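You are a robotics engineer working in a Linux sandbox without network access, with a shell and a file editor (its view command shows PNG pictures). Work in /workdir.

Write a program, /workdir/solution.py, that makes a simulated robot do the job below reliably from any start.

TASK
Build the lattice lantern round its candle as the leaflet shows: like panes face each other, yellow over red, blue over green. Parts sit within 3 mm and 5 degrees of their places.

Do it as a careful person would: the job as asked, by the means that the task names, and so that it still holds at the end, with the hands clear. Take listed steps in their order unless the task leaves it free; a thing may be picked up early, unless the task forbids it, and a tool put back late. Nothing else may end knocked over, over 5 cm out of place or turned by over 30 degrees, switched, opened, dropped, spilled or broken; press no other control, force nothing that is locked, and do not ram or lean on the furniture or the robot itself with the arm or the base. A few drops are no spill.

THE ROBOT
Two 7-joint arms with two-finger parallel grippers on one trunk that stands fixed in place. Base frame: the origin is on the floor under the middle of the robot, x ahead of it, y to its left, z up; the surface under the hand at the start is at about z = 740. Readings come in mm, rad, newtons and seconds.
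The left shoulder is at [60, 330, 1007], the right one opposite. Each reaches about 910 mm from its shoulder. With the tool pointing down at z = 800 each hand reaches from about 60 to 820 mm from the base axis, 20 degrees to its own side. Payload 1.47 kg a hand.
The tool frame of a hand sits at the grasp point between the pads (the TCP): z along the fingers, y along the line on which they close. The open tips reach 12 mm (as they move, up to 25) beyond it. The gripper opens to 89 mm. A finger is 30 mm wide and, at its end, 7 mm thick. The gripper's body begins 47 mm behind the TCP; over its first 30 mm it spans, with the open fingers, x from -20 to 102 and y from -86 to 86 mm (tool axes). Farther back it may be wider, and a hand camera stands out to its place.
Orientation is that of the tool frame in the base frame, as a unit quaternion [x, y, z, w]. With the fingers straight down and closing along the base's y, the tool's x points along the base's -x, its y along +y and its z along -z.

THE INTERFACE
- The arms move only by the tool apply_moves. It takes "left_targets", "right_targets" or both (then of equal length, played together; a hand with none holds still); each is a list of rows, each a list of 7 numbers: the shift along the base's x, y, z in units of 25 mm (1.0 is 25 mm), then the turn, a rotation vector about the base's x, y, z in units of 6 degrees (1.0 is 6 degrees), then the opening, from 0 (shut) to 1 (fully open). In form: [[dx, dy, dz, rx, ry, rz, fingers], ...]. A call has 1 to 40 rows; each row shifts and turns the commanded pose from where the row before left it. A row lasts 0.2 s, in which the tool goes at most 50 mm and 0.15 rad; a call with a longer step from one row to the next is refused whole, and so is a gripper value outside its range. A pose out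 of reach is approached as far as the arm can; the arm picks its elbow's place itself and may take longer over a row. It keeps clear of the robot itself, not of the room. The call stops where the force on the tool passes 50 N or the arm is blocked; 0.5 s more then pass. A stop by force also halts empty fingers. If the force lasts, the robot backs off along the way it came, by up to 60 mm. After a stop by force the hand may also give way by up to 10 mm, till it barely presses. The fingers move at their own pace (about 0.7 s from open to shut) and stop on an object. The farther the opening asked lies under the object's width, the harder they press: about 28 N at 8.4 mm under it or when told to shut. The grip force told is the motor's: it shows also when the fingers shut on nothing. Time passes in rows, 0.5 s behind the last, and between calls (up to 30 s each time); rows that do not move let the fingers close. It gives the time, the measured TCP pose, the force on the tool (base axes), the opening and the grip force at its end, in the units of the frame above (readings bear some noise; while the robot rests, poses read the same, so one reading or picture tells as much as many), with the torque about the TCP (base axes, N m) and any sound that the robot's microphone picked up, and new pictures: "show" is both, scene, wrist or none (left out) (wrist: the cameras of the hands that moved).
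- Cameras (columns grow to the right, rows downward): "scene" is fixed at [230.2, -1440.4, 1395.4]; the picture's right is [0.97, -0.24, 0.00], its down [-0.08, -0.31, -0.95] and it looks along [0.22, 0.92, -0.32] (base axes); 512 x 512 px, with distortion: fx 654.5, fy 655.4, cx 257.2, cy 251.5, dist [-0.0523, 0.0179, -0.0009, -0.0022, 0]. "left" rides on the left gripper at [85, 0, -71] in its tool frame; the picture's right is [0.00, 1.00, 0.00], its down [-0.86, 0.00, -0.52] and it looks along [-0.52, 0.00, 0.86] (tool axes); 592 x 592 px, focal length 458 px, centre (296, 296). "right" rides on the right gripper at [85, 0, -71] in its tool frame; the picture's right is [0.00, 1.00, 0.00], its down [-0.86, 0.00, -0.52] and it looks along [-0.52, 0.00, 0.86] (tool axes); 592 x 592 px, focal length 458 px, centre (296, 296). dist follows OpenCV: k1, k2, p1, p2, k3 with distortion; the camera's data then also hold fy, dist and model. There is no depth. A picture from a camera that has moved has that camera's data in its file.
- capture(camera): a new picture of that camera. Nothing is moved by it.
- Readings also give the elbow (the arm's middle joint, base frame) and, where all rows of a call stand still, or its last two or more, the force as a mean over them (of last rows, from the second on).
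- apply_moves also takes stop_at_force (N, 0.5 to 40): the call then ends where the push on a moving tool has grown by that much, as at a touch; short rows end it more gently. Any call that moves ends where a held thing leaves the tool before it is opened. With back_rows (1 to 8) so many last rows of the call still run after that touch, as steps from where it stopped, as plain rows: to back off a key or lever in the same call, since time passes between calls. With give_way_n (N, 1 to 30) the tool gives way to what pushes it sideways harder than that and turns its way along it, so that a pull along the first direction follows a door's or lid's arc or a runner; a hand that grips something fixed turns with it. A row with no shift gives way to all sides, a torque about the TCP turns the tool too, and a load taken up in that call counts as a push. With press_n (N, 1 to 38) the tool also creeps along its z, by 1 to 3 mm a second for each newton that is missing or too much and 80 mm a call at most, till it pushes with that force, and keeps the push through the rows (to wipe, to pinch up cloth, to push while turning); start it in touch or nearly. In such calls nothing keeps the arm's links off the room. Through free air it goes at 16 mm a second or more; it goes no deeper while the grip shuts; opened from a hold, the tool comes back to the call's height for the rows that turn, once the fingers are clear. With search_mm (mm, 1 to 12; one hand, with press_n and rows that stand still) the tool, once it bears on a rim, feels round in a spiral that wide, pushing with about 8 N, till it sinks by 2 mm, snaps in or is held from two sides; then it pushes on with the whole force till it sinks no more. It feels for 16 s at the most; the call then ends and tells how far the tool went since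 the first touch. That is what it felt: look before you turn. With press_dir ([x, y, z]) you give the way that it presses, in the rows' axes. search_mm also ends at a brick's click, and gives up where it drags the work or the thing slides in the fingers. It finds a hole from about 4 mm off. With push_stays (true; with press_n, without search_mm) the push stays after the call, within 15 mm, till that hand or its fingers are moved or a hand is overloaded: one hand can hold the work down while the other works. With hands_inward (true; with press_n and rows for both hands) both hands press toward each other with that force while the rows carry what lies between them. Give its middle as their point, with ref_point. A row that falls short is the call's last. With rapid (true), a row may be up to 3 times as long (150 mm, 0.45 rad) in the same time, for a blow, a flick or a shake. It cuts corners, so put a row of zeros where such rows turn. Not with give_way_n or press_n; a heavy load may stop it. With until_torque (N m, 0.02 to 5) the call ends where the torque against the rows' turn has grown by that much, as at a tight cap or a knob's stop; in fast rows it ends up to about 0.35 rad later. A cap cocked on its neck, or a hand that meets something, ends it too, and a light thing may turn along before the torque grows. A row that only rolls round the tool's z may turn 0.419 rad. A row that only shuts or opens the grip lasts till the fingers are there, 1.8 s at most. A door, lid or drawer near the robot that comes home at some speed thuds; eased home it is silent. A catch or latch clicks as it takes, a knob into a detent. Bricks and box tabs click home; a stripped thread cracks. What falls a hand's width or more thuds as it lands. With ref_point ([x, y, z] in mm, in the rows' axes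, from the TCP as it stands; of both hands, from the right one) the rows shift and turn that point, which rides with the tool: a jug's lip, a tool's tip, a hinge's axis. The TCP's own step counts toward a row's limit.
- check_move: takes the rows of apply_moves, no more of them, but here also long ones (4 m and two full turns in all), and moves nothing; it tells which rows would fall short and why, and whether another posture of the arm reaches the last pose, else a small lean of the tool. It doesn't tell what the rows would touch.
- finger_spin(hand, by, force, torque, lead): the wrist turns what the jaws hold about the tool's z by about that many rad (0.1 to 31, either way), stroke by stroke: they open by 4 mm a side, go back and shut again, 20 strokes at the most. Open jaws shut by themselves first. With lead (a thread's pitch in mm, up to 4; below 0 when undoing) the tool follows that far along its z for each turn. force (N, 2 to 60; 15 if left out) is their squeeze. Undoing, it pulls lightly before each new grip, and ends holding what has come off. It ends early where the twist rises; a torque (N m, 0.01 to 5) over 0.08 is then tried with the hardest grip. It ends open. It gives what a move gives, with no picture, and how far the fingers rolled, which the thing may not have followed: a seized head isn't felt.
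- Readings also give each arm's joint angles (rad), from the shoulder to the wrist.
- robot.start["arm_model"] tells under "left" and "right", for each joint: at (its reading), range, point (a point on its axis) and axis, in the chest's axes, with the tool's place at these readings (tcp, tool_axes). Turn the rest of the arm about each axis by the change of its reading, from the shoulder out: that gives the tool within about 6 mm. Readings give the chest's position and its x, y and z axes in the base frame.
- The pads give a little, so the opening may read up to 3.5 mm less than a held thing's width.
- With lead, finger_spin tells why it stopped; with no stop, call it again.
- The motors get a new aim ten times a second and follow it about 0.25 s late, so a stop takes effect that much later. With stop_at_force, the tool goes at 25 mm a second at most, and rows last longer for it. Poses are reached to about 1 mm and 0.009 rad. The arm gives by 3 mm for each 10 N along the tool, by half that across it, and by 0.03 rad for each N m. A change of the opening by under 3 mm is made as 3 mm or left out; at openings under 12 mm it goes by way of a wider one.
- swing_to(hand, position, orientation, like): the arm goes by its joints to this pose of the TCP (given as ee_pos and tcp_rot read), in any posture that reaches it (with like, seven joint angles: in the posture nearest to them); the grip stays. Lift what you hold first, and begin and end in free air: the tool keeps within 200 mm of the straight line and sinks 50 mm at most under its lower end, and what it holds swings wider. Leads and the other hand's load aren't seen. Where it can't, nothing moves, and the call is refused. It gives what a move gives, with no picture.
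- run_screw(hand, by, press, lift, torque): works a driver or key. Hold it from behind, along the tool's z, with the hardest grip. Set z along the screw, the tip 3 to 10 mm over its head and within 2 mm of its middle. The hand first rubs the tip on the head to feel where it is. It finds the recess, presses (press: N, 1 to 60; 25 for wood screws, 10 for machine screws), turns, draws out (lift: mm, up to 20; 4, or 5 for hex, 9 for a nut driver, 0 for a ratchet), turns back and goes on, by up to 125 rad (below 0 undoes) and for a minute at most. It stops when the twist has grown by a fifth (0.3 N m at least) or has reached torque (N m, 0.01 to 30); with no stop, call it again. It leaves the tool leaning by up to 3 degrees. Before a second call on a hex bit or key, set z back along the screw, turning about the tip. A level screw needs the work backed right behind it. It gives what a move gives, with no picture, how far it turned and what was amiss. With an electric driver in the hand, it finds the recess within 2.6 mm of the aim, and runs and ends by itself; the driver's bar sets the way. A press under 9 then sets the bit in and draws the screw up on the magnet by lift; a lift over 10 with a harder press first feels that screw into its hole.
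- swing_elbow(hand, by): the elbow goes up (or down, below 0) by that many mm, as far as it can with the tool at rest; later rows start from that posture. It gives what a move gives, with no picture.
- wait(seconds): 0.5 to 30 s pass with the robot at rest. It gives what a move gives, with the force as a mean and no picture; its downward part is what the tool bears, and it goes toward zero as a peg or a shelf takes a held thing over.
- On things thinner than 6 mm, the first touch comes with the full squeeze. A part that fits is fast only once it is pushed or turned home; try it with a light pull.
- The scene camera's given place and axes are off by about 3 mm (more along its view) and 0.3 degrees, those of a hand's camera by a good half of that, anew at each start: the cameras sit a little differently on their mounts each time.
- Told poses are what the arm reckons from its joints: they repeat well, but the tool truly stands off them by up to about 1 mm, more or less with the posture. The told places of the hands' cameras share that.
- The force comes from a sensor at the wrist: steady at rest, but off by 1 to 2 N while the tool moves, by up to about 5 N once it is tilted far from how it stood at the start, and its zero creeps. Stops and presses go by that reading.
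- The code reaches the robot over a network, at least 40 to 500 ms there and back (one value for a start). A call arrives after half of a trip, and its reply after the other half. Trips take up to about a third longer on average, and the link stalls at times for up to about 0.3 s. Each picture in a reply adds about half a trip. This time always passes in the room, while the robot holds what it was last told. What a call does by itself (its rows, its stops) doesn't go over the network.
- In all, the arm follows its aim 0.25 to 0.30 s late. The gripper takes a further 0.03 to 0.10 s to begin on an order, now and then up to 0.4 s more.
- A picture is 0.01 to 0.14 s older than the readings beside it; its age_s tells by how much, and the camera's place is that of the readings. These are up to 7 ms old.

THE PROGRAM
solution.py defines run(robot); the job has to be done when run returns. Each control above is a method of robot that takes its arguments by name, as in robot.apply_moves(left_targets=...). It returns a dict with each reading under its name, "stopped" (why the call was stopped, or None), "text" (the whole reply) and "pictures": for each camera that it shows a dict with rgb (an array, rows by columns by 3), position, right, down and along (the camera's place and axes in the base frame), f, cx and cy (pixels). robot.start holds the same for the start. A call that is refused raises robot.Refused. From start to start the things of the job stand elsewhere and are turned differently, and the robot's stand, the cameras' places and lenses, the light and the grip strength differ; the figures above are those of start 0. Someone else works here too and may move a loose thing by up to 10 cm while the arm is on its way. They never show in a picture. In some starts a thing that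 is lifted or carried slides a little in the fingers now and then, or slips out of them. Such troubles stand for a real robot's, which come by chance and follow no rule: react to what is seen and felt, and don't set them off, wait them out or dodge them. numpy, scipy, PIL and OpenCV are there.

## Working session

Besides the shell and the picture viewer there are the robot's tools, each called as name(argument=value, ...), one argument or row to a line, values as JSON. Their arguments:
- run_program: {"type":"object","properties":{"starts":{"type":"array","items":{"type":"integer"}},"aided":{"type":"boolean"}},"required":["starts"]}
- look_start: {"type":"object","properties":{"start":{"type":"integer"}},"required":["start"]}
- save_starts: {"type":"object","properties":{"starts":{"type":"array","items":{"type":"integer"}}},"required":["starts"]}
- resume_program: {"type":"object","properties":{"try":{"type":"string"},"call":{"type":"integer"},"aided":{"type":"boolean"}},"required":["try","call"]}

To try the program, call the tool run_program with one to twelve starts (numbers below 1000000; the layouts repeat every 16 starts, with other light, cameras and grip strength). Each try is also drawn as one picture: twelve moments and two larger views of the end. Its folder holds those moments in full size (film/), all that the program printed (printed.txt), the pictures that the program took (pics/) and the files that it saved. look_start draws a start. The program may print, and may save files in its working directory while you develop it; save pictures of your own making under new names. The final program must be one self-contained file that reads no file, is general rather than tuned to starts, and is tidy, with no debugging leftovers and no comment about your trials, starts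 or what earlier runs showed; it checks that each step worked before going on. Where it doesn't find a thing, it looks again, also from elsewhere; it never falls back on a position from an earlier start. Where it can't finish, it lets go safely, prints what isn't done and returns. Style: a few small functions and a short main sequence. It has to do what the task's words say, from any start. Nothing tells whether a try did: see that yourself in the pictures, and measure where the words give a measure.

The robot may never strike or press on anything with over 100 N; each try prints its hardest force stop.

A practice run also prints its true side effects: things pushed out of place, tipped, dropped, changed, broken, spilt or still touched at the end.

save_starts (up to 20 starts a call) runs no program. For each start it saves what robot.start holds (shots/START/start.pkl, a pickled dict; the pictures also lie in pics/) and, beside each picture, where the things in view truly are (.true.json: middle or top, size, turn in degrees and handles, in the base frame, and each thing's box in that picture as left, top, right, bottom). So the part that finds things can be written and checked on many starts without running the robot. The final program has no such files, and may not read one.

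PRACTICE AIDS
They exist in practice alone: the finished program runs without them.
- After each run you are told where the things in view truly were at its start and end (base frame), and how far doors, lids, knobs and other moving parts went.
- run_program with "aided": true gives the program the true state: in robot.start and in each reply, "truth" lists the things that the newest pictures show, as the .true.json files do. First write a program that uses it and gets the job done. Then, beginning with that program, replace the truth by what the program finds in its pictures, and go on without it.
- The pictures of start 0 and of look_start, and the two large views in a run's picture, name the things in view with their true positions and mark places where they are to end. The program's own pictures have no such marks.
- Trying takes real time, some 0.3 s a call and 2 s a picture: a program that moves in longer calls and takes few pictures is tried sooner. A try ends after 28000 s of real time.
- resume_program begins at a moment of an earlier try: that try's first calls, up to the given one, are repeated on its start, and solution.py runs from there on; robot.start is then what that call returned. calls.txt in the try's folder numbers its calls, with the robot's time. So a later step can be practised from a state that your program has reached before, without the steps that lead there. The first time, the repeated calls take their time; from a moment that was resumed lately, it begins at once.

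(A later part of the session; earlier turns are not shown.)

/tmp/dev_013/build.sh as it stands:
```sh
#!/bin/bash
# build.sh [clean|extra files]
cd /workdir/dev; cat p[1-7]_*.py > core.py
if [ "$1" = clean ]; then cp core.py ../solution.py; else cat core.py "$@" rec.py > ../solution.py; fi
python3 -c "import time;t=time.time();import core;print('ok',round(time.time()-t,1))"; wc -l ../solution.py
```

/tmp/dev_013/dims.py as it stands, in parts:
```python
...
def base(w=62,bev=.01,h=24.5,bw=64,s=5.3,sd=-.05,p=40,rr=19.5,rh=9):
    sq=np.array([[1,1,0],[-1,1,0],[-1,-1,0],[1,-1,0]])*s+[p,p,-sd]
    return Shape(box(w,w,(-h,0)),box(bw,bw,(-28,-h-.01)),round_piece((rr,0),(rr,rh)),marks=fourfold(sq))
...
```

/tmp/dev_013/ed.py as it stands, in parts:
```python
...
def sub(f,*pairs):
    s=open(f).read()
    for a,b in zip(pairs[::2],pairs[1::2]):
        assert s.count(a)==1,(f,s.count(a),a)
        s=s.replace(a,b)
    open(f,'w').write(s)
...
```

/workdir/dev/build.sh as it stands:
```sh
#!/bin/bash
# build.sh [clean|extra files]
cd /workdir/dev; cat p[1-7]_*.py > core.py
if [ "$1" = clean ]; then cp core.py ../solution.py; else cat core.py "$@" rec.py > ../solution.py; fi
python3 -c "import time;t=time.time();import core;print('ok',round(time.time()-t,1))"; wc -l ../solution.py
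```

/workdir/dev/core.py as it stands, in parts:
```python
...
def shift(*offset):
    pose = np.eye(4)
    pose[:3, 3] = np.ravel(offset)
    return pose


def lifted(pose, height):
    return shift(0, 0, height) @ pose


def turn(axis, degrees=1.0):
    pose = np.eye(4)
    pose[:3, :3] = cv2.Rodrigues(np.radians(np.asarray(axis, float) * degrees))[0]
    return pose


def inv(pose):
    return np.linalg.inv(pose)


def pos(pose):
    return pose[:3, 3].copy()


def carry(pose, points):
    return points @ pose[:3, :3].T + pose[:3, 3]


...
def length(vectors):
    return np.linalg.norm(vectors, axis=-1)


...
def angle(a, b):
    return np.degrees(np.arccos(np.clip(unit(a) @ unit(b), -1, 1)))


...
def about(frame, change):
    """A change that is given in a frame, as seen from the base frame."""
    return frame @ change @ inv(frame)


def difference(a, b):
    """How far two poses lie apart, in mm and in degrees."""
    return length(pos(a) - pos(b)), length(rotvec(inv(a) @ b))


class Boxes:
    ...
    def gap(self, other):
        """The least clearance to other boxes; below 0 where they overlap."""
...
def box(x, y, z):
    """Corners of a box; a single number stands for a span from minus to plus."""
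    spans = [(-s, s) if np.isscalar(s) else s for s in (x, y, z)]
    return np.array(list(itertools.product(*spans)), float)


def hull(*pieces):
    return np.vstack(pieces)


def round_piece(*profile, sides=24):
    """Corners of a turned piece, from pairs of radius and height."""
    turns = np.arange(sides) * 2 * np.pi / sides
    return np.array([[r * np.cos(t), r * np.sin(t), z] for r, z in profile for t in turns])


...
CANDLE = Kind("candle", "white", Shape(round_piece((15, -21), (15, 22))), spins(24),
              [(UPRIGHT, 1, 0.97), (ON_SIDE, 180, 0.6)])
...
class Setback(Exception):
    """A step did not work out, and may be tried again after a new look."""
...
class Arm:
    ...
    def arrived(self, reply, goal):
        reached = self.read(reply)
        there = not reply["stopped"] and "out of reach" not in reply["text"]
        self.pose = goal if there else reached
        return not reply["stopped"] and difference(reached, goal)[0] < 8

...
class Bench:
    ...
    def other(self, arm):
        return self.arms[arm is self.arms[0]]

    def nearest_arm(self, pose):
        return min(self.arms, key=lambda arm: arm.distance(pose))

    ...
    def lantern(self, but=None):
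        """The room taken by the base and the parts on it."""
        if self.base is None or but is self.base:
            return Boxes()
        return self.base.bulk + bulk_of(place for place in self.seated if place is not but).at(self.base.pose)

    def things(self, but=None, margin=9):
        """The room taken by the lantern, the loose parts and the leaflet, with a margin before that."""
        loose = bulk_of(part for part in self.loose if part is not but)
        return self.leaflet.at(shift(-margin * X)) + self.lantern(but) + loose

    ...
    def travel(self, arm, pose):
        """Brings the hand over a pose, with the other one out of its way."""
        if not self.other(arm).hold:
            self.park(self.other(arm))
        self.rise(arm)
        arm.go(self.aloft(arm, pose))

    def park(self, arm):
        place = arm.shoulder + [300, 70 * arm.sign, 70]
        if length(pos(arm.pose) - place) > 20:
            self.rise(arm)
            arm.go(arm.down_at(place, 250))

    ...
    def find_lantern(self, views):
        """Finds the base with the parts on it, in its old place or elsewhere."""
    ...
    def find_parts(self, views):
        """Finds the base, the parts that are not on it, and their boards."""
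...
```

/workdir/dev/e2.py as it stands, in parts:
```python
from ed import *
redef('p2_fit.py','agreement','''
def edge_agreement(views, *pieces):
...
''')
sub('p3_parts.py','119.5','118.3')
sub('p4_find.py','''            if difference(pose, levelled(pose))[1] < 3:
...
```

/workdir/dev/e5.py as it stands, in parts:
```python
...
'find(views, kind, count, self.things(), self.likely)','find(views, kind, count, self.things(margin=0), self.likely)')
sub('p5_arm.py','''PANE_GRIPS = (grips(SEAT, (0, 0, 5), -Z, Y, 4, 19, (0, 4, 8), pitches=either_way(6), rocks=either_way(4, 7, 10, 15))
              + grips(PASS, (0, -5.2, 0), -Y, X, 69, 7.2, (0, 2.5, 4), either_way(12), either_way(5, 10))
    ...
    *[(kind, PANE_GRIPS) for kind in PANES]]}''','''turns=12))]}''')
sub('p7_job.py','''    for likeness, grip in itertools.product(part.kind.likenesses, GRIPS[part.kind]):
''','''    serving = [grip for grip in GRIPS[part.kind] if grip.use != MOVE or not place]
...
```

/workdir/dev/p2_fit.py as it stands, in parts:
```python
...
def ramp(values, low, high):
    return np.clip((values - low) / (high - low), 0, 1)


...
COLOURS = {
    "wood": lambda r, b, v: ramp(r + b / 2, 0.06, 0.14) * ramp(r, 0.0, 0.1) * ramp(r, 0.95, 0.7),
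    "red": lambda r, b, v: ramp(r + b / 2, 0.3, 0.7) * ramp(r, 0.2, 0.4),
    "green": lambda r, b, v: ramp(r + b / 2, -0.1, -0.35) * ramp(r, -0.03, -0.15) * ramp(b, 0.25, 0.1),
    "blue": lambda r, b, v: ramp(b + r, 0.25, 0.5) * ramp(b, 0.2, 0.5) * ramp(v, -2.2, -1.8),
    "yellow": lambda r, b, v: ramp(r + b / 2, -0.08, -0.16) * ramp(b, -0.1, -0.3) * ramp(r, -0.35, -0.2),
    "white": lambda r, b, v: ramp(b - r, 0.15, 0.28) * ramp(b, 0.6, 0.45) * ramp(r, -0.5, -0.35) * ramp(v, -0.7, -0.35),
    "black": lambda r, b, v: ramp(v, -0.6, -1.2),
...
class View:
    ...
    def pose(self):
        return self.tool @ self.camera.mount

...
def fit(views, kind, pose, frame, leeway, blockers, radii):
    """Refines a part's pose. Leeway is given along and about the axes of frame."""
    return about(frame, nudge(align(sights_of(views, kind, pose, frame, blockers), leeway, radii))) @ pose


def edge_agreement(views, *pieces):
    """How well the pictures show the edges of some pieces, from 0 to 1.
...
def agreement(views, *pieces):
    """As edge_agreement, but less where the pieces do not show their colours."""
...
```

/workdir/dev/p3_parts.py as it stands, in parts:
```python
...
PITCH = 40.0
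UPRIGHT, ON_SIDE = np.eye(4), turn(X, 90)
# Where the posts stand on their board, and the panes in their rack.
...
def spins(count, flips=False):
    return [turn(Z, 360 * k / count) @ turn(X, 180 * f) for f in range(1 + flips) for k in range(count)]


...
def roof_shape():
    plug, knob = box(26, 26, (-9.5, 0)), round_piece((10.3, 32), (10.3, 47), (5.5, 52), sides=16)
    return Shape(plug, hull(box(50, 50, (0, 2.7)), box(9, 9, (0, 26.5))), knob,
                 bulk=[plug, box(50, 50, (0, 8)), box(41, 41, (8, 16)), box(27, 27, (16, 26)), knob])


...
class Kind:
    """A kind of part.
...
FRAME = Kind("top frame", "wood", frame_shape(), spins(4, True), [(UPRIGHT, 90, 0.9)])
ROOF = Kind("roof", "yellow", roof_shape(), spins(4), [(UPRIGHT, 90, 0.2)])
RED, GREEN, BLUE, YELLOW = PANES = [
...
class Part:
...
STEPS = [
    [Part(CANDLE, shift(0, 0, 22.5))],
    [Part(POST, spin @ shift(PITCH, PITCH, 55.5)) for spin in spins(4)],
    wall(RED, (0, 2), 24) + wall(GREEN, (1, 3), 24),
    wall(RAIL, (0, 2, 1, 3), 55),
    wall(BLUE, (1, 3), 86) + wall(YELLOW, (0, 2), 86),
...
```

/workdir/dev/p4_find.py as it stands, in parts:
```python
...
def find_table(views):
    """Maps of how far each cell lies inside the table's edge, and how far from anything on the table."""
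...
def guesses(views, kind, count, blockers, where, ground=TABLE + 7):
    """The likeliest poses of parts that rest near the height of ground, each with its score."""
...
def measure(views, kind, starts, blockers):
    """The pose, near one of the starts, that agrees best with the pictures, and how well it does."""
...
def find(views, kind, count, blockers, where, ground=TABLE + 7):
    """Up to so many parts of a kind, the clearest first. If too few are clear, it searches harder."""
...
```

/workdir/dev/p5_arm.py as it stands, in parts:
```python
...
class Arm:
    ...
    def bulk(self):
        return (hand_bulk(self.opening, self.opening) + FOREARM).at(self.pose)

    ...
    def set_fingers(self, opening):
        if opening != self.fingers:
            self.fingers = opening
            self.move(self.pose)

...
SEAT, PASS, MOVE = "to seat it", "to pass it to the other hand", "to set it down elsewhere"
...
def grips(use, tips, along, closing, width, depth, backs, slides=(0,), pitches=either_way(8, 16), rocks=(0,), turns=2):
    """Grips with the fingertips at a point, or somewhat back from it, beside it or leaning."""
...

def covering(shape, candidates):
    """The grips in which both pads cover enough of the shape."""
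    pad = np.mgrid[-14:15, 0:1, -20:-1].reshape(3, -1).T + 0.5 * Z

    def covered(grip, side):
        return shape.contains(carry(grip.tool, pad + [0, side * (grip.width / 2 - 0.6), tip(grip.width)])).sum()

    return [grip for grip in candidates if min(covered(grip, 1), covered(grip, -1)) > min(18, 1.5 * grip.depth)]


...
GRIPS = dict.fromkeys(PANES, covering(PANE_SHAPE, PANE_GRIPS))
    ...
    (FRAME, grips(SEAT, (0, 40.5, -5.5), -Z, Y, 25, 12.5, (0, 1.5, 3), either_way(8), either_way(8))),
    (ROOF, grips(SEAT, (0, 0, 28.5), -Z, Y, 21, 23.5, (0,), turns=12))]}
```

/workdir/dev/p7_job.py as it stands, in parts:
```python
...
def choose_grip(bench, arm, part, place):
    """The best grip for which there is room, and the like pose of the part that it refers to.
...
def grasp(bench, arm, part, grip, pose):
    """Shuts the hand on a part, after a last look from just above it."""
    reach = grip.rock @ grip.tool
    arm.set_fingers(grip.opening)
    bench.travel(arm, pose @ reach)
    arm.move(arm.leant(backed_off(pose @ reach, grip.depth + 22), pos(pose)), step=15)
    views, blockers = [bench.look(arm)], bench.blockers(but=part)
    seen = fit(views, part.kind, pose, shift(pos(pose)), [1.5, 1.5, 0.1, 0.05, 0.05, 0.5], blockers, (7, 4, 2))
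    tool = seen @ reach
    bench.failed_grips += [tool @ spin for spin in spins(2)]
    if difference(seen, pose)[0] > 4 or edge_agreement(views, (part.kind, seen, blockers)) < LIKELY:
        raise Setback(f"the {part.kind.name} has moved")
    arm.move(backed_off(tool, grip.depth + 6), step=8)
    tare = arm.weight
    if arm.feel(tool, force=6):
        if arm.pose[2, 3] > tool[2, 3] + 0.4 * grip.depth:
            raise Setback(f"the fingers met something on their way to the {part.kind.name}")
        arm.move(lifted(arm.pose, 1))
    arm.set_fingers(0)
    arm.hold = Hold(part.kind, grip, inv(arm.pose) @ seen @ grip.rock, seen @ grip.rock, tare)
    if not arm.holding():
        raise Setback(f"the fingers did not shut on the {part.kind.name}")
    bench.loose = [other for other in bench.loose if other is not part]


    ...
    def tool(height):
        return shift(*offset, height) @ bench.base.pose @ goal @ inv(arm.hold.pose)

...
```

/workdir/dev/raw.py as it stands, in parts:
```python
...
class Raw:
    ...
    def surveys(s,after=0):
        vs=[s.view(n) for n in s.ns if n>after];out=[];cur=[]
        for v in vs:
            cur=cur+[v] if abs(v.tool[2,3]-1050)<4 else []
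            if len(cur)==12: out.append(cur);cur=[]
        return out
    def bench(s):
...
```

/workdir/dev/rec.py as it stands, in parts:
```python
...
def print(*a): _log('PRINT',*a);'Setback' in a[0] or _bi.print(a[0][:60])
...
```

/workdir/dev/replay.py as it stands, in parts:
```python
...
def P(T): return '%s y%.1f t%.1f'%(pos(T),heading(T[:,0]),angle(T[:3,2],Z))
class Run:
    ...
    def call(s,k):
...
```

View /workdir/dev/o.png

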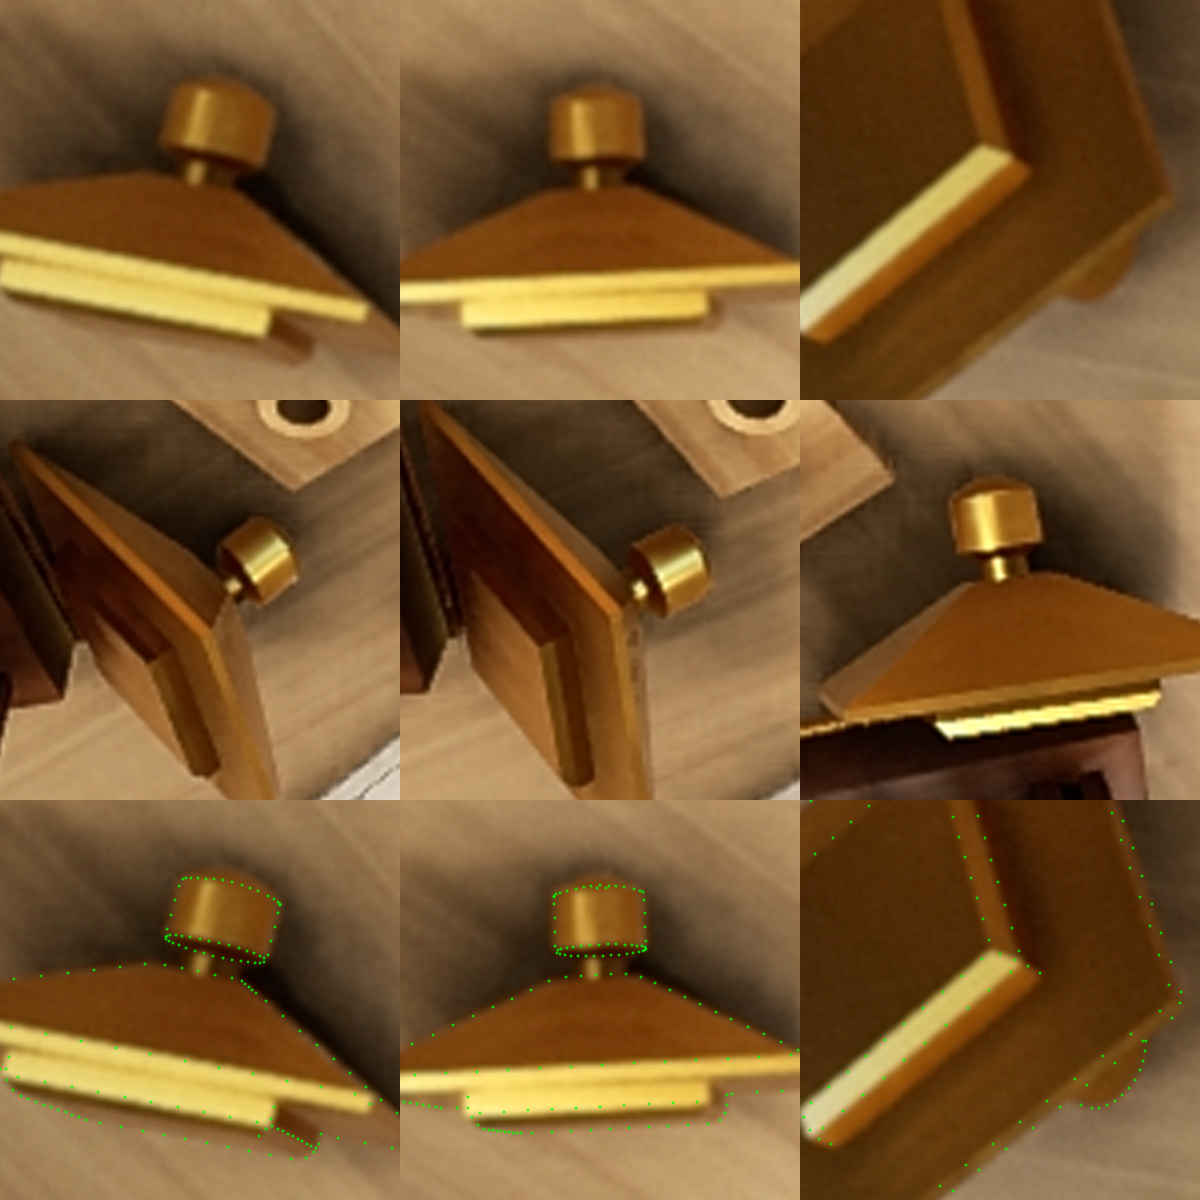

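```bash
cd /workdir/dev; cat > t31.py <<'E'
# upright roof regression on recorded runs
from replay import *
from multiprocessing import Pool
def f(d):
    r=Run(os.path.basename(d));out=[os.path.basename(d)[-3:]];seen=set()
    for k,c in enumerate(r.calls):
        if c[0]=='parts' and k>0 and 'p' not in seen:
            seen.add('p');b,(v,)=r.call(k);ref=[p for p in b.loose if p.kind is ROOF][0];b.loose=[p for p in b.loose if p.kind is FRAME];b.likely=ramp(find_table(v)[0],-50,40)
            g=find(v,ROOF,1,b.things(margin=0),b.likely);out.append('find %.1f %.0f'%(difference(g[0].pose,ref.pose)[0],angle(g[0].pose[:3,2],Z)))
        if ('K','roof') in [a for a in c[2] if isinstance(a,tuple) and a[0]=='K'] and c[0] not in seen:
            seen.add(c[0]);b,a=r.call(k)
            if c[0]=='measure': T,s=measure(a[0],ROOF,a[2],a[3]);out.append('meas %s %.1f s%.2f'%(pos(T)-pos(a[4]),angle(T[:3,2],a[4][:3,2]),s))
            if c[0]=='last': out.append('last %.2f'%edge_agreement(a[0],(ROOF,a[2],a[3])))
            if c[0]=='place':
                g=a[2][0];T=fit(a[0],ROOF,g,g,[2,2,2,.1,.1,1],a[3],(7,5,3,2));out.append('place %s %.2f'%(pos(T)-pos(g),agreement(a[0],(ROOF,T,a[3]))))
    return ' | '.join(out)
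print('\n'.join(Pool(6).map(f,sorted(glob.glob('/workdir/runs/016_*')))))
E
nproc; time python3 t31.py; python3 - <<'E'
from ed import *
sub('p2_fit.py','''    "white": lambda''','''    "brass": lambda r, b, v: np.maximum(COLOURS["yellow"](r, b, v), ramp(b, -0.25, -0.45) * ramp(r, -0.1, 0.1)),
    "white": lambda''')
sub('p3_parts.py','''    plug, knob = box(26, 26, (-9.5, 0)), round_piece((10.3, 32), (10.3, 47), (5.5, 52), sides=16)
''','''    plug = hull(box(27, 27, (-5, 0)), box(24.5, 24.5, (-9, 0)))
    knob = round_piece((11, 33.5), (11, 47), (4, 51), sides=16)
''','''ROOF = Kind("roof", "yellow", roof_shape(), spins(4), [(UPRIGHT, 90, 0.2)])''','''ROOF = Kind("roof", "brass", roof_shape(), spins(4), [(UPRIGHT, 90, 0.2), (turn(X, 131.5), 360, 0.5)])''')
E
bash build.sh clean; python3 t31.py
cat > t32.py <<'E'
from raw import *
import time
for d,n in(('022_start223',940),('022_start214',900)):
    r=Raw(d);b=r.bench();S=r.surveys(n);b.seated=[q for s in STEPS[:-1] for q in s];b.find_lantern(S[0])
    for v in S:
        t=time.time();g=find(v,ROOF,1,b.things(margin=0),b.likely)
        print([P(p.pose) for p in g],'%.0fs'%(time.time()-t),[(P(p),round(s,2)) for p,s in guesses(v,ROOF,1,b.things(margin=0),b.likely)][-1:])
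E
python3 t32.py
```

```text
2
112 | find 3.0 0 | meas [-0. -0. -0.] 0.0 s0.62 | last 0.54 | place [ 0.6  0.1 -0.3] 0.57
113 | find 2.7 0 | meas [ 0. -0. -0.] 0.0 s0.64 | last 0.54 | place [ 0.2 -0.3  0.2] 0.59
114 | find 1.1 0 | meas [-0.  0.  0.] 0.0 s0.66 | last 0.58 | place [ 1.4 -0.2 -0.2] 0.62
115 | find 1.8 14 | meas [-0.  -0.  -0.1] 0.3 s0.62 | last 0.58 | place [ 0.7  0.  -0.3] 0.60
116 | find 2.2 0 | meas [-0.1  0.   0.1] 0.0 s0.72 | last 0.62 | place [ 0.5  0.2 -0.4] 0.62
117 | find 1.7 0 | meas [0. 0. 0.] 0.0 s0.64 | last 0.56 | place [-0.1 -0.2 -0.1] 0.61
118 | find 1.9 0 | meas [ 0. -0.  0.] 0.0 s0.63 | last 0.52 | place [ 0.2  0.1 -0. ] 0.60
120 | find 4.5 0 | meas [ 0.  0. -0.] 0.0 s0.66 | last 0.57 | place [ 0.8  1.  -0.2] 0.61
121 | find 1.1 0 | meas [0. 0. 0.] 0.0 s0.65 | last 0.54 | place [ 0.1 -0.9 -0.1] 0.61
123 | find 1.8 0 | meas [-0.  0.  0.] 0.0 s0.65 | last 0.58 | place [ 1.3  0.1 -0.2] 0.60
125 | find 1.2 0 | meas [0. 0. 0.] 0.0 s0.58 | last 0.52 | place [ 0.9 -0.6 -0. ] 0.57
126 | find 3.0 0 | meas [ 0. -0. -0.] 0.0 s0.63 | last 0.51 | place [ 0.9 -0.1 -0.3] 0.59
ok 1.2
1629 ../solution.py
112 | find 3.1 0 | meas [ 0. -0.  0.] 0.0 s0.72 | last 0.69 | place [ 0.5 -0.  -0.6] 0.64
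113 | find 2.7 0 | meas [0. 0. 0.] 0.0 s0.73 | last 0.64 | place [ 0.1 -0.3  0.1] 0.66
114 | find 1.1 0 | meas [ 0. -0. -0.] 0.0 s0.74 | last 0.68 | place [ 1.3 -0.3 -0.5] 0.69
115 | find 1.9 14 | meas [-0.  -0.  -0.1] 0.4 s0.73 | last 0.70 | place [ 0.6  0.  -0.5] 0.67
116 | find 2.1 0 | meas [-0.   0.   0.1] 0.0 s0.78 | last 0.75 | place [ 0.5  0.2 -0.5] 0.70
117 | find 1.7 0 | meas [ 0. -0. -0.] 0.0 s0.73 | last 0.69 | place [-0.  -0.2 -0.3] 0.67
118 | find 1.6 0 | meas [ 0. -0.  0.] 0.0 s0.73 | last 0.66 | place [ 0.4  0.1 -0.3] 0.68
120 | find 4.7 0 | meas [ 0. -0. -0.] 0.0 s0.76 | last 0.73 | place [ 0.8  1.  -0.3] 0.69
121 | find 1.1 0 | meas [ 0. -0. -0.] 0.0 s0.74 | last 0.70 | place [ 0.2 -1.  -0.4] 0.67
123 | find 1.7 0 | meas [ 0. -0.  0.] 0.0 s0.74 | last 0.67 | place [ 1.4  0.1 -0.4] 0.67
125 | find 1.2 0 | meas [ 0.  -0.   0.1] 0.0 s0.67 | last 0.65 | place [ 0.9 -0.7 -0.3] 0.63
126 | find 3.0 0 | meas [ 0. -0.  0.] 0.0 s0.70 | last 0.65 | place [ 0.8 -0.2 -0.6] 0.65
['[648.5 533.3 779. ] y-44.6 t131.6'] 1s [('[652.  526.  786.4] y-30.0 t131.5', 0.34)]
['[648.5 533.2 779.1] y-44.6 t131.5'] 1s [('[646.  524.  786.4] y-42.0 t131.5', 0.43)]
['[648.3 532.8 779.7] y-44.7 t131.6'] 1s [('[644.  526.  786.4] y-48.0 t131.5', 0.46)]
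['[631.  515.6 782.1] y135.3 t131.8'] 4s [('[628.  528.  786.4] y126.0 t131.5', 0.35)]
['[648.2 533.1 779.5] y-44.6 t131.6'] 1s [('[646.  526.  786.4] y-48.0 t131.5', 0.43)]
['[648.6 532.9 779.5] y-44.7 t131.6'] 1s [('[644.  528.  786.4] y-48.0 t131.5', 0.43)]
['[648.6 533.  779.3] y-44.6 t131.5'] 1s [('[644.  526.  786.4] y-42.0 t131.5', 0.39)]
['[648.2 532.6 780.1] y-44.7 t131.4'] 1s [('[642.  526.  786.4] y-42.0 t131.5', 0.4)]
['[648.8 533.  779.6] y-44.7 t131.6'] 1s [('[644.  526.  786.4] y-42.0 t131.5', 0.48)]
['[648.4 533.  779.5] y-44.7 t131.4'] 1s [('[648.  512.  786.4] y150.0 t131.5', 0.43)]
['[648.3 532.6 779.7] y-44.8 t131.4'] 1s [('[642.  528.  786.4] y-48.0 t131.5', 0.43)]
['[653.9  44.8 779.8] y149.6 t131.6'] 8s [('[668.   36.  786.4] y168.0 t131.5', 0.39)]
['[653.4  44.9 780.2] y149.5 t131.5'] 1s [('[656.   48.  786.4] y150.0 t131.5', 0.42)]
['[653.5  44.8 780. ] y149.7 t131.5'] 1s [('[658.   48.  786.4] y144.0 t131.5', 0.43)]
['[653.6  44.9 779.8] y149.5 t131.6'] 1s [('[670.   48.  786.4] y-6.0 t131.5', 0.38)]
['[653.7  44.7 780. ] y149.5 t131.5'] 9s [('[668.   36.  786.4] y168.0 t131.5', 0.42)]
['[653.6  44.9 780.2] y149.5 t131.6'] 1s [('[656.   50.  786.4] y150.0 t131.5', 0.45)]
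['[654.   45.  780.1] y149.7 t131.8'] 8s [('[666.   56.  786.4] y-36.0 t131.5', 0.37)]
['[654.   44.8 780. ] y149.9 t131.7'] 7s [('[660.   58.  786.4] y-30.0 t131.5', 0.38)]
['[653.2  45.  780.3] y149.6 t131.6'] 10s [('[662.   58.  786.4] y-30.0 t131.5', 0.43)]
['[653.8  44.9 780.1] y149.6 t131.3'] 2s [('[658.   48.  786.4] y150.0 t131.5', 0.47)]
['[653.8  45.  780. ] y149.7 t131.7'] 7s [('[664.   46.  786.4] y-6.0 t131.5', 0.34)]
real	0m9.885s
user	0m16.954s
sys	0m1.082s
```

```bash
cd /workdir/dev; python3 - <<'E'
from ed import *
sub('p3_parts.py','UPRIGHT, ON_SIDE = np.eye(4), turn(X, 90)','UPRIGHT, ON_SIDE, OVERTURNED = np.eye(4), turn(X, 90), turn(X, 131.5)',
'''[(UPRIGHT, 90, 0.2), (turn(X, 131.5), 360, 0.5)])''','''[(UPRIGHT, 90, 0.2), (OVERTURNED, 360, 0.5)],
            (about(shift(16 * Z) @ inv(OVERTURNED), turn(Z, 180)),))''')
sub('p5_arm.py','''def covering(''','''def plug_grips():
    """Slanting grips across the plug of an overturned roof, with the fingers' corners at its plate."""
    ways = {slant: carry(turn(X, -slant), -Y) for slant in (6, 12, 18, 26, 34, 42)}
    return [replace(grip, cost=grip.cost + abs(slant - 15)) for slant, way in ways.items()
            for grip in grips(PASS, (0, -10, 15 * way[1]), way, X, 54, 20, (0,), pitches=(0,))]


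def covering(''','''(ROOF, grips(SEAT, (0, 0, 28.5), -Z, Y, 21, 23.5, (0,), turns=12))]}''','''(ROOF, grips(SEAT, (0, 0, 28.5), -Z, Y, 22, 23.5, (0,), turns=12) + plug_grips())]}''')
sub('p7_job.py','''    arm.set_fingers(grip.opening)
    bench.travel(arm, pose @ reach)''','''    bench.failed_grips += [pose @ reach @ spin for spin in spins(2)]
    arm.set_fingers(grip.opening)
    bench.travel(arm, pose @ reach)''','''    bench.failed_grips += [tool @ spin for spin in spins(2)]
''','')
E
bash build.sh clean
cat > t32.py <<'E'
from raw import *
print([(g.tool[:3,2].round(2).tolist(),round(g.cost)) for g in GRIPS[ROOF] if g.use==PASS])
for d,n in(('022_start223',940),('022_start214',900)):
    r=Raw(d);b=r.bench();S=r.surveys(n);b.seated=[q for s in STEPS[:-1] for q in s];b.find_parts(S[3]);p=b.loose[0];a=b.nearest_arm(p.pose)
    c=choose_grip(b,a,p,STEPS[-1][0]);print(P(p.pose),a.side,c and (c[0].cost,P(c[1]@c[0].tool)))
    # random places
    rng=np.random.default_rng(0);ok=n=0
    while n<60:
        T=shift(rng.uniform(420,760),rng.uniform(-150,560),779.6)@turn(Z,rng.uniform(0,360))@OVERTURNED;p=Part(ROOF,T);b.loose=[p]
        if p.bulk.gap(b.boards)<0: p.pose=lifted(T,10.5)
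        if p.bulk.gap(b.things(but=p,margin=0)+b.boards)<0: continue
        n+=1;c=choose_grip(b,b.nearest_arm(T),p,STEPS[-1][0]);ok+=bool(c)
        if not c: print('  none',P(T),bool(choose_grip(b,b.other(b.nearest_arm(T)),p,STEPS[-1][0])),'%.0f %.0f'%(p.bulk.gap(b.lantern()),p.bulk.gap(b.leaflet)))
    print(ok,n)
E
python3 t32.py; python3 resume.py 022_start223 926; bash build.sh res.py; sed -n 895,926p ../runs/022_start223/calls.txt | tr '\n' ';'
```

```text
ok 1.2
1637 ../solution.py
[([0.0, -0.99, 0.1], 17), ([0.0, -0.99, 0.1], 1), ([0.0, -0.98, 0.21], 11), ([0.0, -0.98, 0.21], -5), ([0.0, -0.95, 0.31], 11), ([0.0, -0.95, 0.31], -5), ([0.0, -0.9, 0.44], 18), ([0.0, -0.9, 0.44], 4), ([0.0, -0.83, 0.56], 26), ([0.0, -0.83, 0.56], 12), ([0.0, -0.74, 0.67], 33), ([0.0, -0.74, 0.67], 21)]
[648.  532.7 780.3] y-44.8 t131.5 left (np.float64(-4.608452130361228), '[654.  538.7 802.6] y-134.8 t156.5')
  none [722.   10.4 779.6] y44.8 t131.5 False 1 8
59 60
[653.6  44.9 779.8] y149.5 t131.6 left (np.float64(-4.608452130361228), '[649.4  37.5 802.1] y59.6 t156.4')
  none [712.6  25.5 779.6] y50.8 t131.5 False 1 16
  none [649.1  75.8 779.6] y-104.1 t131.5 False 15 51
58 60
ok 1.2
1749 ../solution.py
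895 1383.7 s swing_to;896 1384.5 s apply_moves;897 1384.6 s capture;898 1387.2 s swing_to;899 1388.0 s apply_moves;900 1388.0 s capture;901 1390.6 s swing_to;902 1391.4 s apply_moves;903 1391.5 s capture;904 1399.6 s swing_to;905 1403.8 s swing_to;906 1404.6 s apply_moves;907 1404.7 s capture;908 1407.3 s swing_to;909 1408.9 s apply_moves;910 1409.0 s capture;911 1412.4 s swing_to;912 1413.2 s apply_moves;913 1413.3 s capture;914 1415.6 s swing_to;915 1416.4 s apply_moves;916 1416.5 s capture;917 1418.4 s swing_to;918 1419.2 s apply_moves;919 1419.3 s capture;920 1420.9 s swing_to;921 1421.7 s apply_moves;922 1421.8 s capture;923 1424.1 s swing_to;924 1428.7 s swing_to;925 1429.5 s apply_moves;926 1429.5 s capture;
```

resume_program(
  try="022_start223",
  call=926,
)

```text
start 223: the program ran to its end; ended at 1630 s after 130 calls; force stops 0; side effects: none; picture: runs/023_start223/film.png
truly, at the start (base frame, mm): lantern base middle [583.0, 12.0, 758.0], turned 26.0 degrees; grooved post middle [677.0, 398.0, 818.0], turned -93.0 degrees; grooved post middle [674.0, 342.0, 818.0], turned -93.0 degrees; grooved post middle [672.0, 286.0, 818.0], turned -93.0 degrees; grooved post middle [669.0, 230.0, 818.0], turned -93.0 degrees; red pane middle [596.0, -320.0, 774.0], turned -92.0 degrees; yellow pane middle [599.0, -210.0, 774.0], turned -92.0 degrees; cross rail middle [482.0, 335.0, 757.0], turned -118.0 degrees; green pane middle [679.0, -213.0, 774.0], turned -92.0 degrees; blue pane middle [636.0, -321.0, 774.0], turned -92.0 degrees; cross rail middle [490.0, 240.0, 757.0], turned 67.0 degrees; red pane middle [639.0, -211.0, 774.0], turned -92.0 degrees; yellow pane middle [676.0, -323.0, 774.0], turned -92.0 degrees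; cross rail middle [576.0, 301.0, 757.0], turned 3.0 degrees; green pane middle [556.0, -318.0, 774.0], turned -92.0 degrees; blue pane middle [559.0, -209.0, 774.0], turned -92.0 degrees
truly, at the end (base frame, mm): lantern base middle [584.0, 12.0, 758.0], turned 26.0 degrees; grooved post middle [638.0, -6.0, 824.0], turned -154.0 degrees; grooved post middle [530.0, 30.0, 824.0], turned -154.0 degrees; grooved post middle [602.0, 66.0, 823.0], turned -153.0 degrees; grooved post middle [566.0, -41.0, 823.0], turned -64.0 degrees; red pane middle [567.0, 48.0, 792.0], turned -154.0 degrees; yellow pane middle [567.0, 48.0, 854.0], turned -154.0 degrees; cross rail middle [602.0, -24.0, 823.0], turned -153.0 degrees; cross rail middle [548.0, -6.0, 823.0], turned -63.0 degrees; red pane middle [602.0, -23.0, 792.0], turned -154.0 degrees; green pane middle [548.0, -6.0, 792.0], turned -64.0 degrees; cross rail middle [567.0, 48.0, 823.0], turned 26.0 degrees; top frame middle [584.0, 12.0, 886.0], turned 26.0 degrees; brass roof middle [584.0, 12.0, 915.0], turned -64.0 degrees; pane board middle [556.0, -263.0, 751.0], turned -92.0 degrees; lantern leaflet middle [887.0, 62.0, 873.0], turned -103.0 degrees
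```

```bash
cd /workdir/dev; grep -v swing ../runs/023_start223/out.txt | cut -c1-170; python3 resume.py 022_start214 884; bash build.sh res.py
```

```text
  39  1484 parts #0 1 base [585.1  12.2 768.2] y26.5 t0.0 roo(648,533,780|132)
  39  1484 ===== roof [  0.    0.  126.5]
  49  1507  measure #1 roof [648.1 533.  780.1] y-44.7 t131.6 d0.5 s0.69 
  58  1518  measure #2 roof [648.1 532.9 780.1] y-44.7 t131.6 d0.5 s0.69 
  63  1533  last look #3 [647.7 532.8 780.1] y-44.7 t131.6 s0.52 
  66  1538  grasped left op 54.0 cost -5 depth 20.0 use pass lean 24 roll 30
  68  1542  weight 1.2 roof
  68  1542  offer [510. 120. 930.] -2.5
  82  1564  measure #4 roof [510.3  99.8 947.5] y-0.1 t18.2 d3.3 s0.64 
  91  1575  measure #5 roof [510.3  99.8 947.5] y-0.2 t18.2 d3.3 s0.62 
  96  1587  last look #6 [510.7  99.9 947.5] y89.8 t18.2 s0.65 
  99  1592  grasped right op 21.7 cost 0 depth 23.5 use seat lean 18 roll 187
 107  1605  held #7 [-0.  -0.  -1.8] [ 0.  -0.  -0.2] s0.52 
 107  1605  lantern #8 True [0. 0. 0.] [ 0.  0. -0.] [0.62] 
 111  1607  held #9 [-0.  -0.  -0.1] [ 0.  -0.   0.1] s0.57 
 111  1607  lantern #10 True [0. 0. 0.] [ 0.  0. -0.] [0.42] 
 113  1611   ! apply r [584.2  12.3 946.8] F [0.  0.4 0.6] op 21.7 []
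 113  1611  feel True above goal 0.9
 115  1613 ===== check
 129  1630  lantern #11 True [-0.2  0.   0. ] [ 0.   0.  -0.3] [0.54] 
 129  1630  place #12 roof [ 0.1 -0.3  0.2] 0.2
 129  1630    ok 0.62
 129  1630 cpu 26.403366162
ok 1.1
1749 ../solution.py
```

View /workdir/runs/023_start223/film.png

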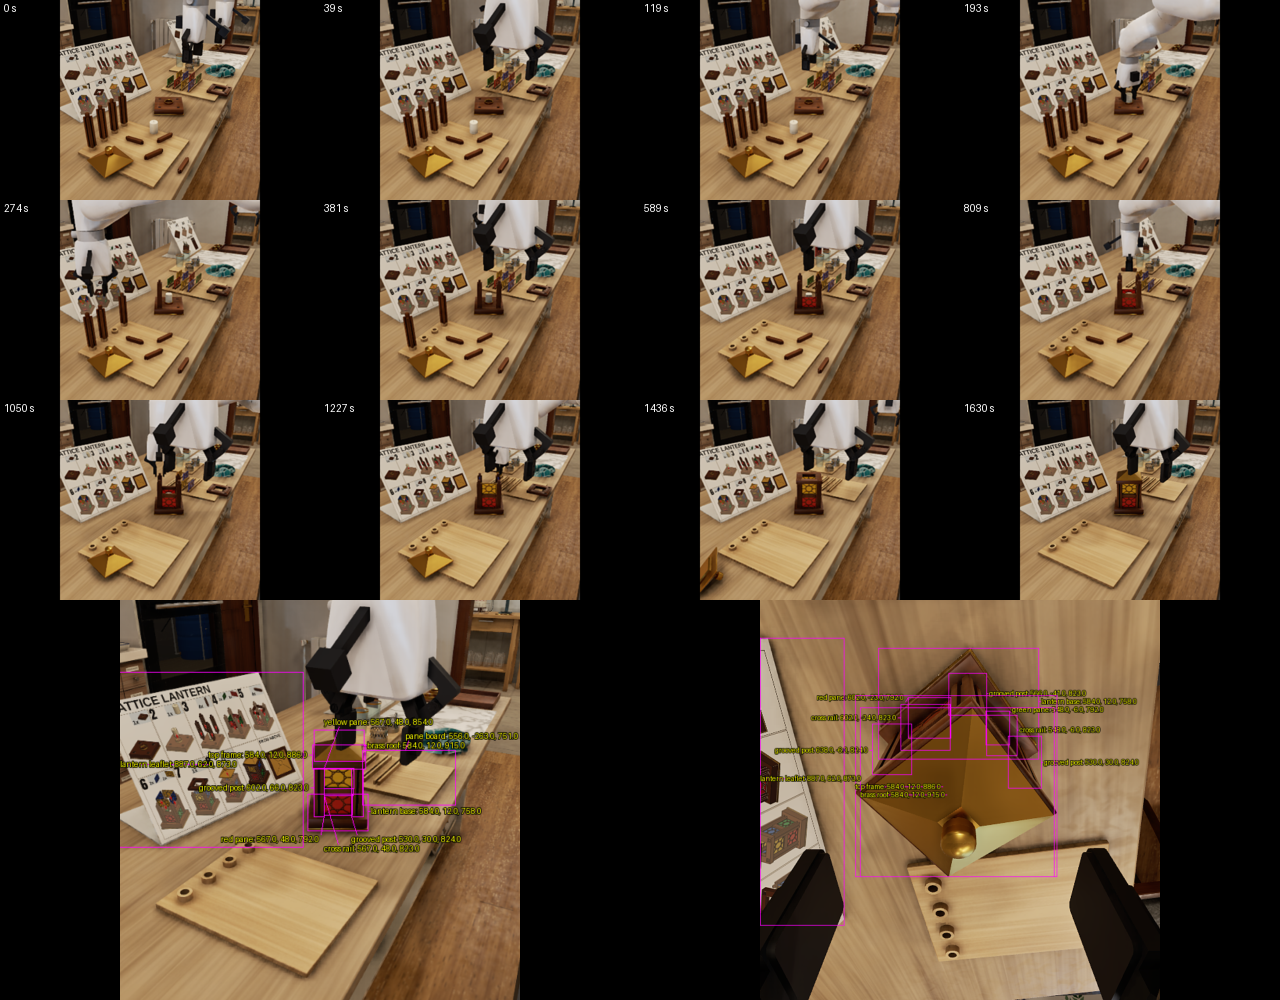

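resume_program(
  try="022_start214",
  call=884,
)

```text
start 214: the program ran to its end; ended at 2054 s after 156 calls; force stops 0; side effects: none; picture: runs/024_start214/film.png
truly, at the start (base frame, mm): lantern base middle [613.0, -39.0, 758.0], turned -116.0 degrees; grooved post middle [622.0, 299.0, 818.0], turned -90.0 degrees; grooved post middle [622.0, 243.0, 818.0], turned -90.0 degrees; grooved post middle [622.0, 187.0, 818.0], turned -90.0 degrees; grooved post middle [622.0, 131.0, 818.0], turned -90.0 degrees; red pane middle [552.0, -445.0, 774.0], turned -94.0 degrees; yellow pane middle [559.0, -336.0, 774.0], turned -94.0 degrees; cross rail middle [435.0, 270.0, 757.0], turned -90.0 degrees; green pane middle [639.0, -341.0, 774.0], turned -94.0 degrees; blue pane middle [592.0, -448.0, 774.0], turned -94.0 degrees; cross rail middle [449.0, 155.0, 757.0], turned -54.0 degrees; red pane middle [599.0, -338.0, 774.0], turned -94.0 degrees; yellow pane middle [632.0, -451.0, 774.0], turned -94.0 degrees; cross rail middle [488.0, 347.0, 747.0], turned 171.0 degrees; green pane middle [512.0, -443.0, 774.0], turned -94.0 degrees; blue pane middle [519.0, -333.0, 774.0], turned -94.0 degrees
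truly, at the end (base frame, mm): lantern base middle [579.0, -31.0, 758.0], turned -116.0 degrees; grooved post middle [561.0, 23.0, 823.0], turned -115.0 degrees; grooved post middle [526.0, -49.0, 823.0], turned -116.0 degrees; grooved post middle [598.0, -84.0, 823.0], turned -116.0 degrees; grooved post middle [633.0, -13.0, 823.0], turned -116.0 degrees; green pane middle [598.0, 5.0, 792.0], turned 154.0 degrees; blue pane middle [597.0, 5.0, 854.0], turned -26.0 degrees; cross rail middle [562.0, -67.0, 823.0], turned -26.0 degrees; cross rail middle [597.0, 5.0, 823.0], turned 154.0 degrees; green pane middle [562.0, -67.0, 792.0], turned -26.0 degrees; blue pane middle [562.0, -67.0, 854.0], turned 154.0 degrees; cross rail middle [616.0, -48.0, 823.0], turned -116.0 degrees; top frame middle [580.0, -32.0, 886.0], turned 154.0 degrees; brass roof middle [580.0, -32.0, 915.0], turned 64.0 degrees; lantern leaflet middle [860.0, 73.0, 873.0], turned -79.0 degrees; post board middle [510.0, 216.0, 751.0], turned -90.0 degrees
```

```bash
cd /workdir/dev; bash build.sh clean; grep -v "  swing" ../runs/024_start214/out.txt | cut -c1-170; cat inject.py; cat sum.sh; grep -h -i "inject" ../runs/01[347]_*/out.txt | awk '{print $4,$5}' | sort | uniq -c | sort -rn | head -20
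```

```text
ok 1.1
1637 ../solution.py
  39  1830 parts #0 1 base [581.4 -30.9 768.1] y64.0 t0.0 roo(653,45,780|132)
  39  1830 ===== roof [  0.    0.  126.5]
  49  1854  measure #1 roof [653.5  45.  779.9] y149.4 t131.6 d0.7 s0.73 
  58  1870  measure #2 roof [653.7  44.9 779.8] y149.5 t131.6 d0.9 s0.73 
  63  1884  last look #3 [653.7  45.2 779.8] y149.6 t131.6 s0.53 
  66  1890  grasped left op 54.1 cost -5 depth 20.0 use pass lean 24 roll 257
  68  1895  weight 1.1 roof
  68  1895  offer [450.   0. 930.] -2.5
  69  1897 REFUSED swing_to {'position': [448.2, 119.67, 1070.07], 'orientation': [-0.07, 1.0, 0.0, 0.0], 'like': [0.49, -0.12, 0.0, 1.88, 0.0, 1.38, -2.5]} it found no w
  70  1900   ! swing l [ 509.4  200.5 1083.1] F [-0.1  1.1  0.2] op 0.0 ['heard: thud', 'stopped (left hand): the held thing left the tool; the commanded pose is now the 
  70  1900 PRINT Setback: the left arm stopped short (stopped (left hand): the held thing left the tool; the commanded pose is now the measured one).
 110  1970 parts #4 1 base [581.3 -31.3 768.1] y64.1 t0.0 roo(717,29,749|0)
 110  1970 ===== roof [  0.    0.  126.5]
 120  1992  measure #5 roof [717.2  29.4 748.8] y7.7 t0.0 d0.5 s0.71 
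 125  2003  last look #6 [717.1  29.3 748.8] y7.7 t0.0 s0.71 
 128  2009  grasped left op 21.6 cost 8 depth 23.5 use seat lean 8 roll 182
 130  2014  weight 1.4 roof
 133  2017  held #7 [ 0.1 -0.  -0.8] [-0.  -0.   0.1] s0.62 
 133  2017  lantern #8 True [0. 0. 0.] [ 0.  0. -0.] [0.82] 
 137  2022  held #9 [-0. -0.  0.] [ 0. -0. -0.] s0.66 
 137  2022  lantern #10 True [0. 0. 0.] [ 0.  0. -0.] [0.56] 
 139  2027   ! apply l [578.5 -29.6 949.4] F [-0.1 -0.5 -1. ] op 21.6 []
 139  2027  feel True above goal 0.1
 141  2030 ===== check
 155  2053  lantern #11 True [-0.   0.7  0. ] [ 0.   0.  -0.2] [0.6] 
 155  2053  place #12 roof [ 0.9 -1.3 -0.5] 0.2
 155  2053    ok 0.68
 155  2053 cpu 18.395562152

# ---- dev: injected drops
_lift=lift;_done=set();_rng=[]
def lift(bench,arm):
    if not _rng: _rng.append(np.random.default_rng(int(abs(arm.bias[0])*1e6)))
    n=len(bench.seated)
    if n not in _done:
        _done.add(n)
        if _rng[0].random()<(.5 if arm.hold.kind in(ROOF,FRAME) else .25):
            arm.move(lifted(arm.pose,25),step=6);h=_rng[0].uniform(30,150);arm.move(arm.leant(lifted(arm.pose,h),pos(arm.pose)));arm.set_fingers(arm.hold.grip.opening)
            raise Setback('INJECTED %d'%h)
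    _lift(bench,arm)
#!/bin/bash
# compact summary of runs
for d in "$@"; do echo "## $d"; grep -E "feel|=====|PRINT|cpu|Error|NO GRIP|offer" $d/out.txt | sed -E 's/.*===== check.*//; s/.*===== ([a-z]{3}).*/|\1/; s/.*feel (T|F)[a-z]+ above goal (.*)/\1\2/; s/^ *([0-9]+) +[0-9]+ PRINT (Setback: )?(the )?(.{0,60}).*/<\1 \4>/; s/.*offer.*/HO/; s/.*NO GRIP.*/NG/; s/^ *([0-9]+) +([0-9]+) cpu ([0-9]+).*/n\1 t\2 cpu\3/' | sed -E "s#^T-?[012]\.[0-9]\$##; s#there was no room to take the#noroom#; s#is not where it was seen#notthere#; s#the fingers did not shut on the#noshut#; s#fingers did not shut on the#noshut#; s#fingers met something on their way to the#met#; s#INJECTED#INJ#; s#arm stopped short .stopped in row##" | tr '\n' ' ' | sed -E 's/ +/ /g' | cut -c1-${W:-900}; echo; done
    139 Setback: INJECTED
```

```bash
cd /workdir/dev; cat > inject2.py <<'E'

# ---- dev: injected drops on the way to the lantern
_lift=lift;_done=set();_rng=[]
def lift(bench,arm):
    if not _rng: _rng.append(np.random.default_rng(int(abs(arm.bias[0])*1e6)))
    n=len(bench.seated);_lift(bench,arm)
    if n not in _done:
        _done.add(n)
        if _rng[0].random()<(.6 if arm.hold.kind in(ROOF,FRAME) else .3 if arm.hold.kind is CANDLE else .11):
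            bench.park(bench.other(arm))
            sh=_rng[0].uniform(.25,.95);way=(pos(bench.base.pose)-pos(arm.pose))*[1,1,0];left=length(way)*(1-sh);way=way*sh;k=int(length(way)/48)+1
            rows=[[*(way/k/25).tolist(),0,0,0,0. if i<k-1 else min(1.,(arm.hold.grip.opening+5)/88.8)] for i in range(k)]
            arm.arrived(arm.robot.apply_moves(**{arm.side+'_targets':rows}),shift(way)@arm.pose);arm.fingers=arm.hold.grip.opening+5
            raise Setback('INJECTED %d'%left)
E
bash build.sh inject2.py
```

```text
ok 1.0
1743 ../solution.py
```

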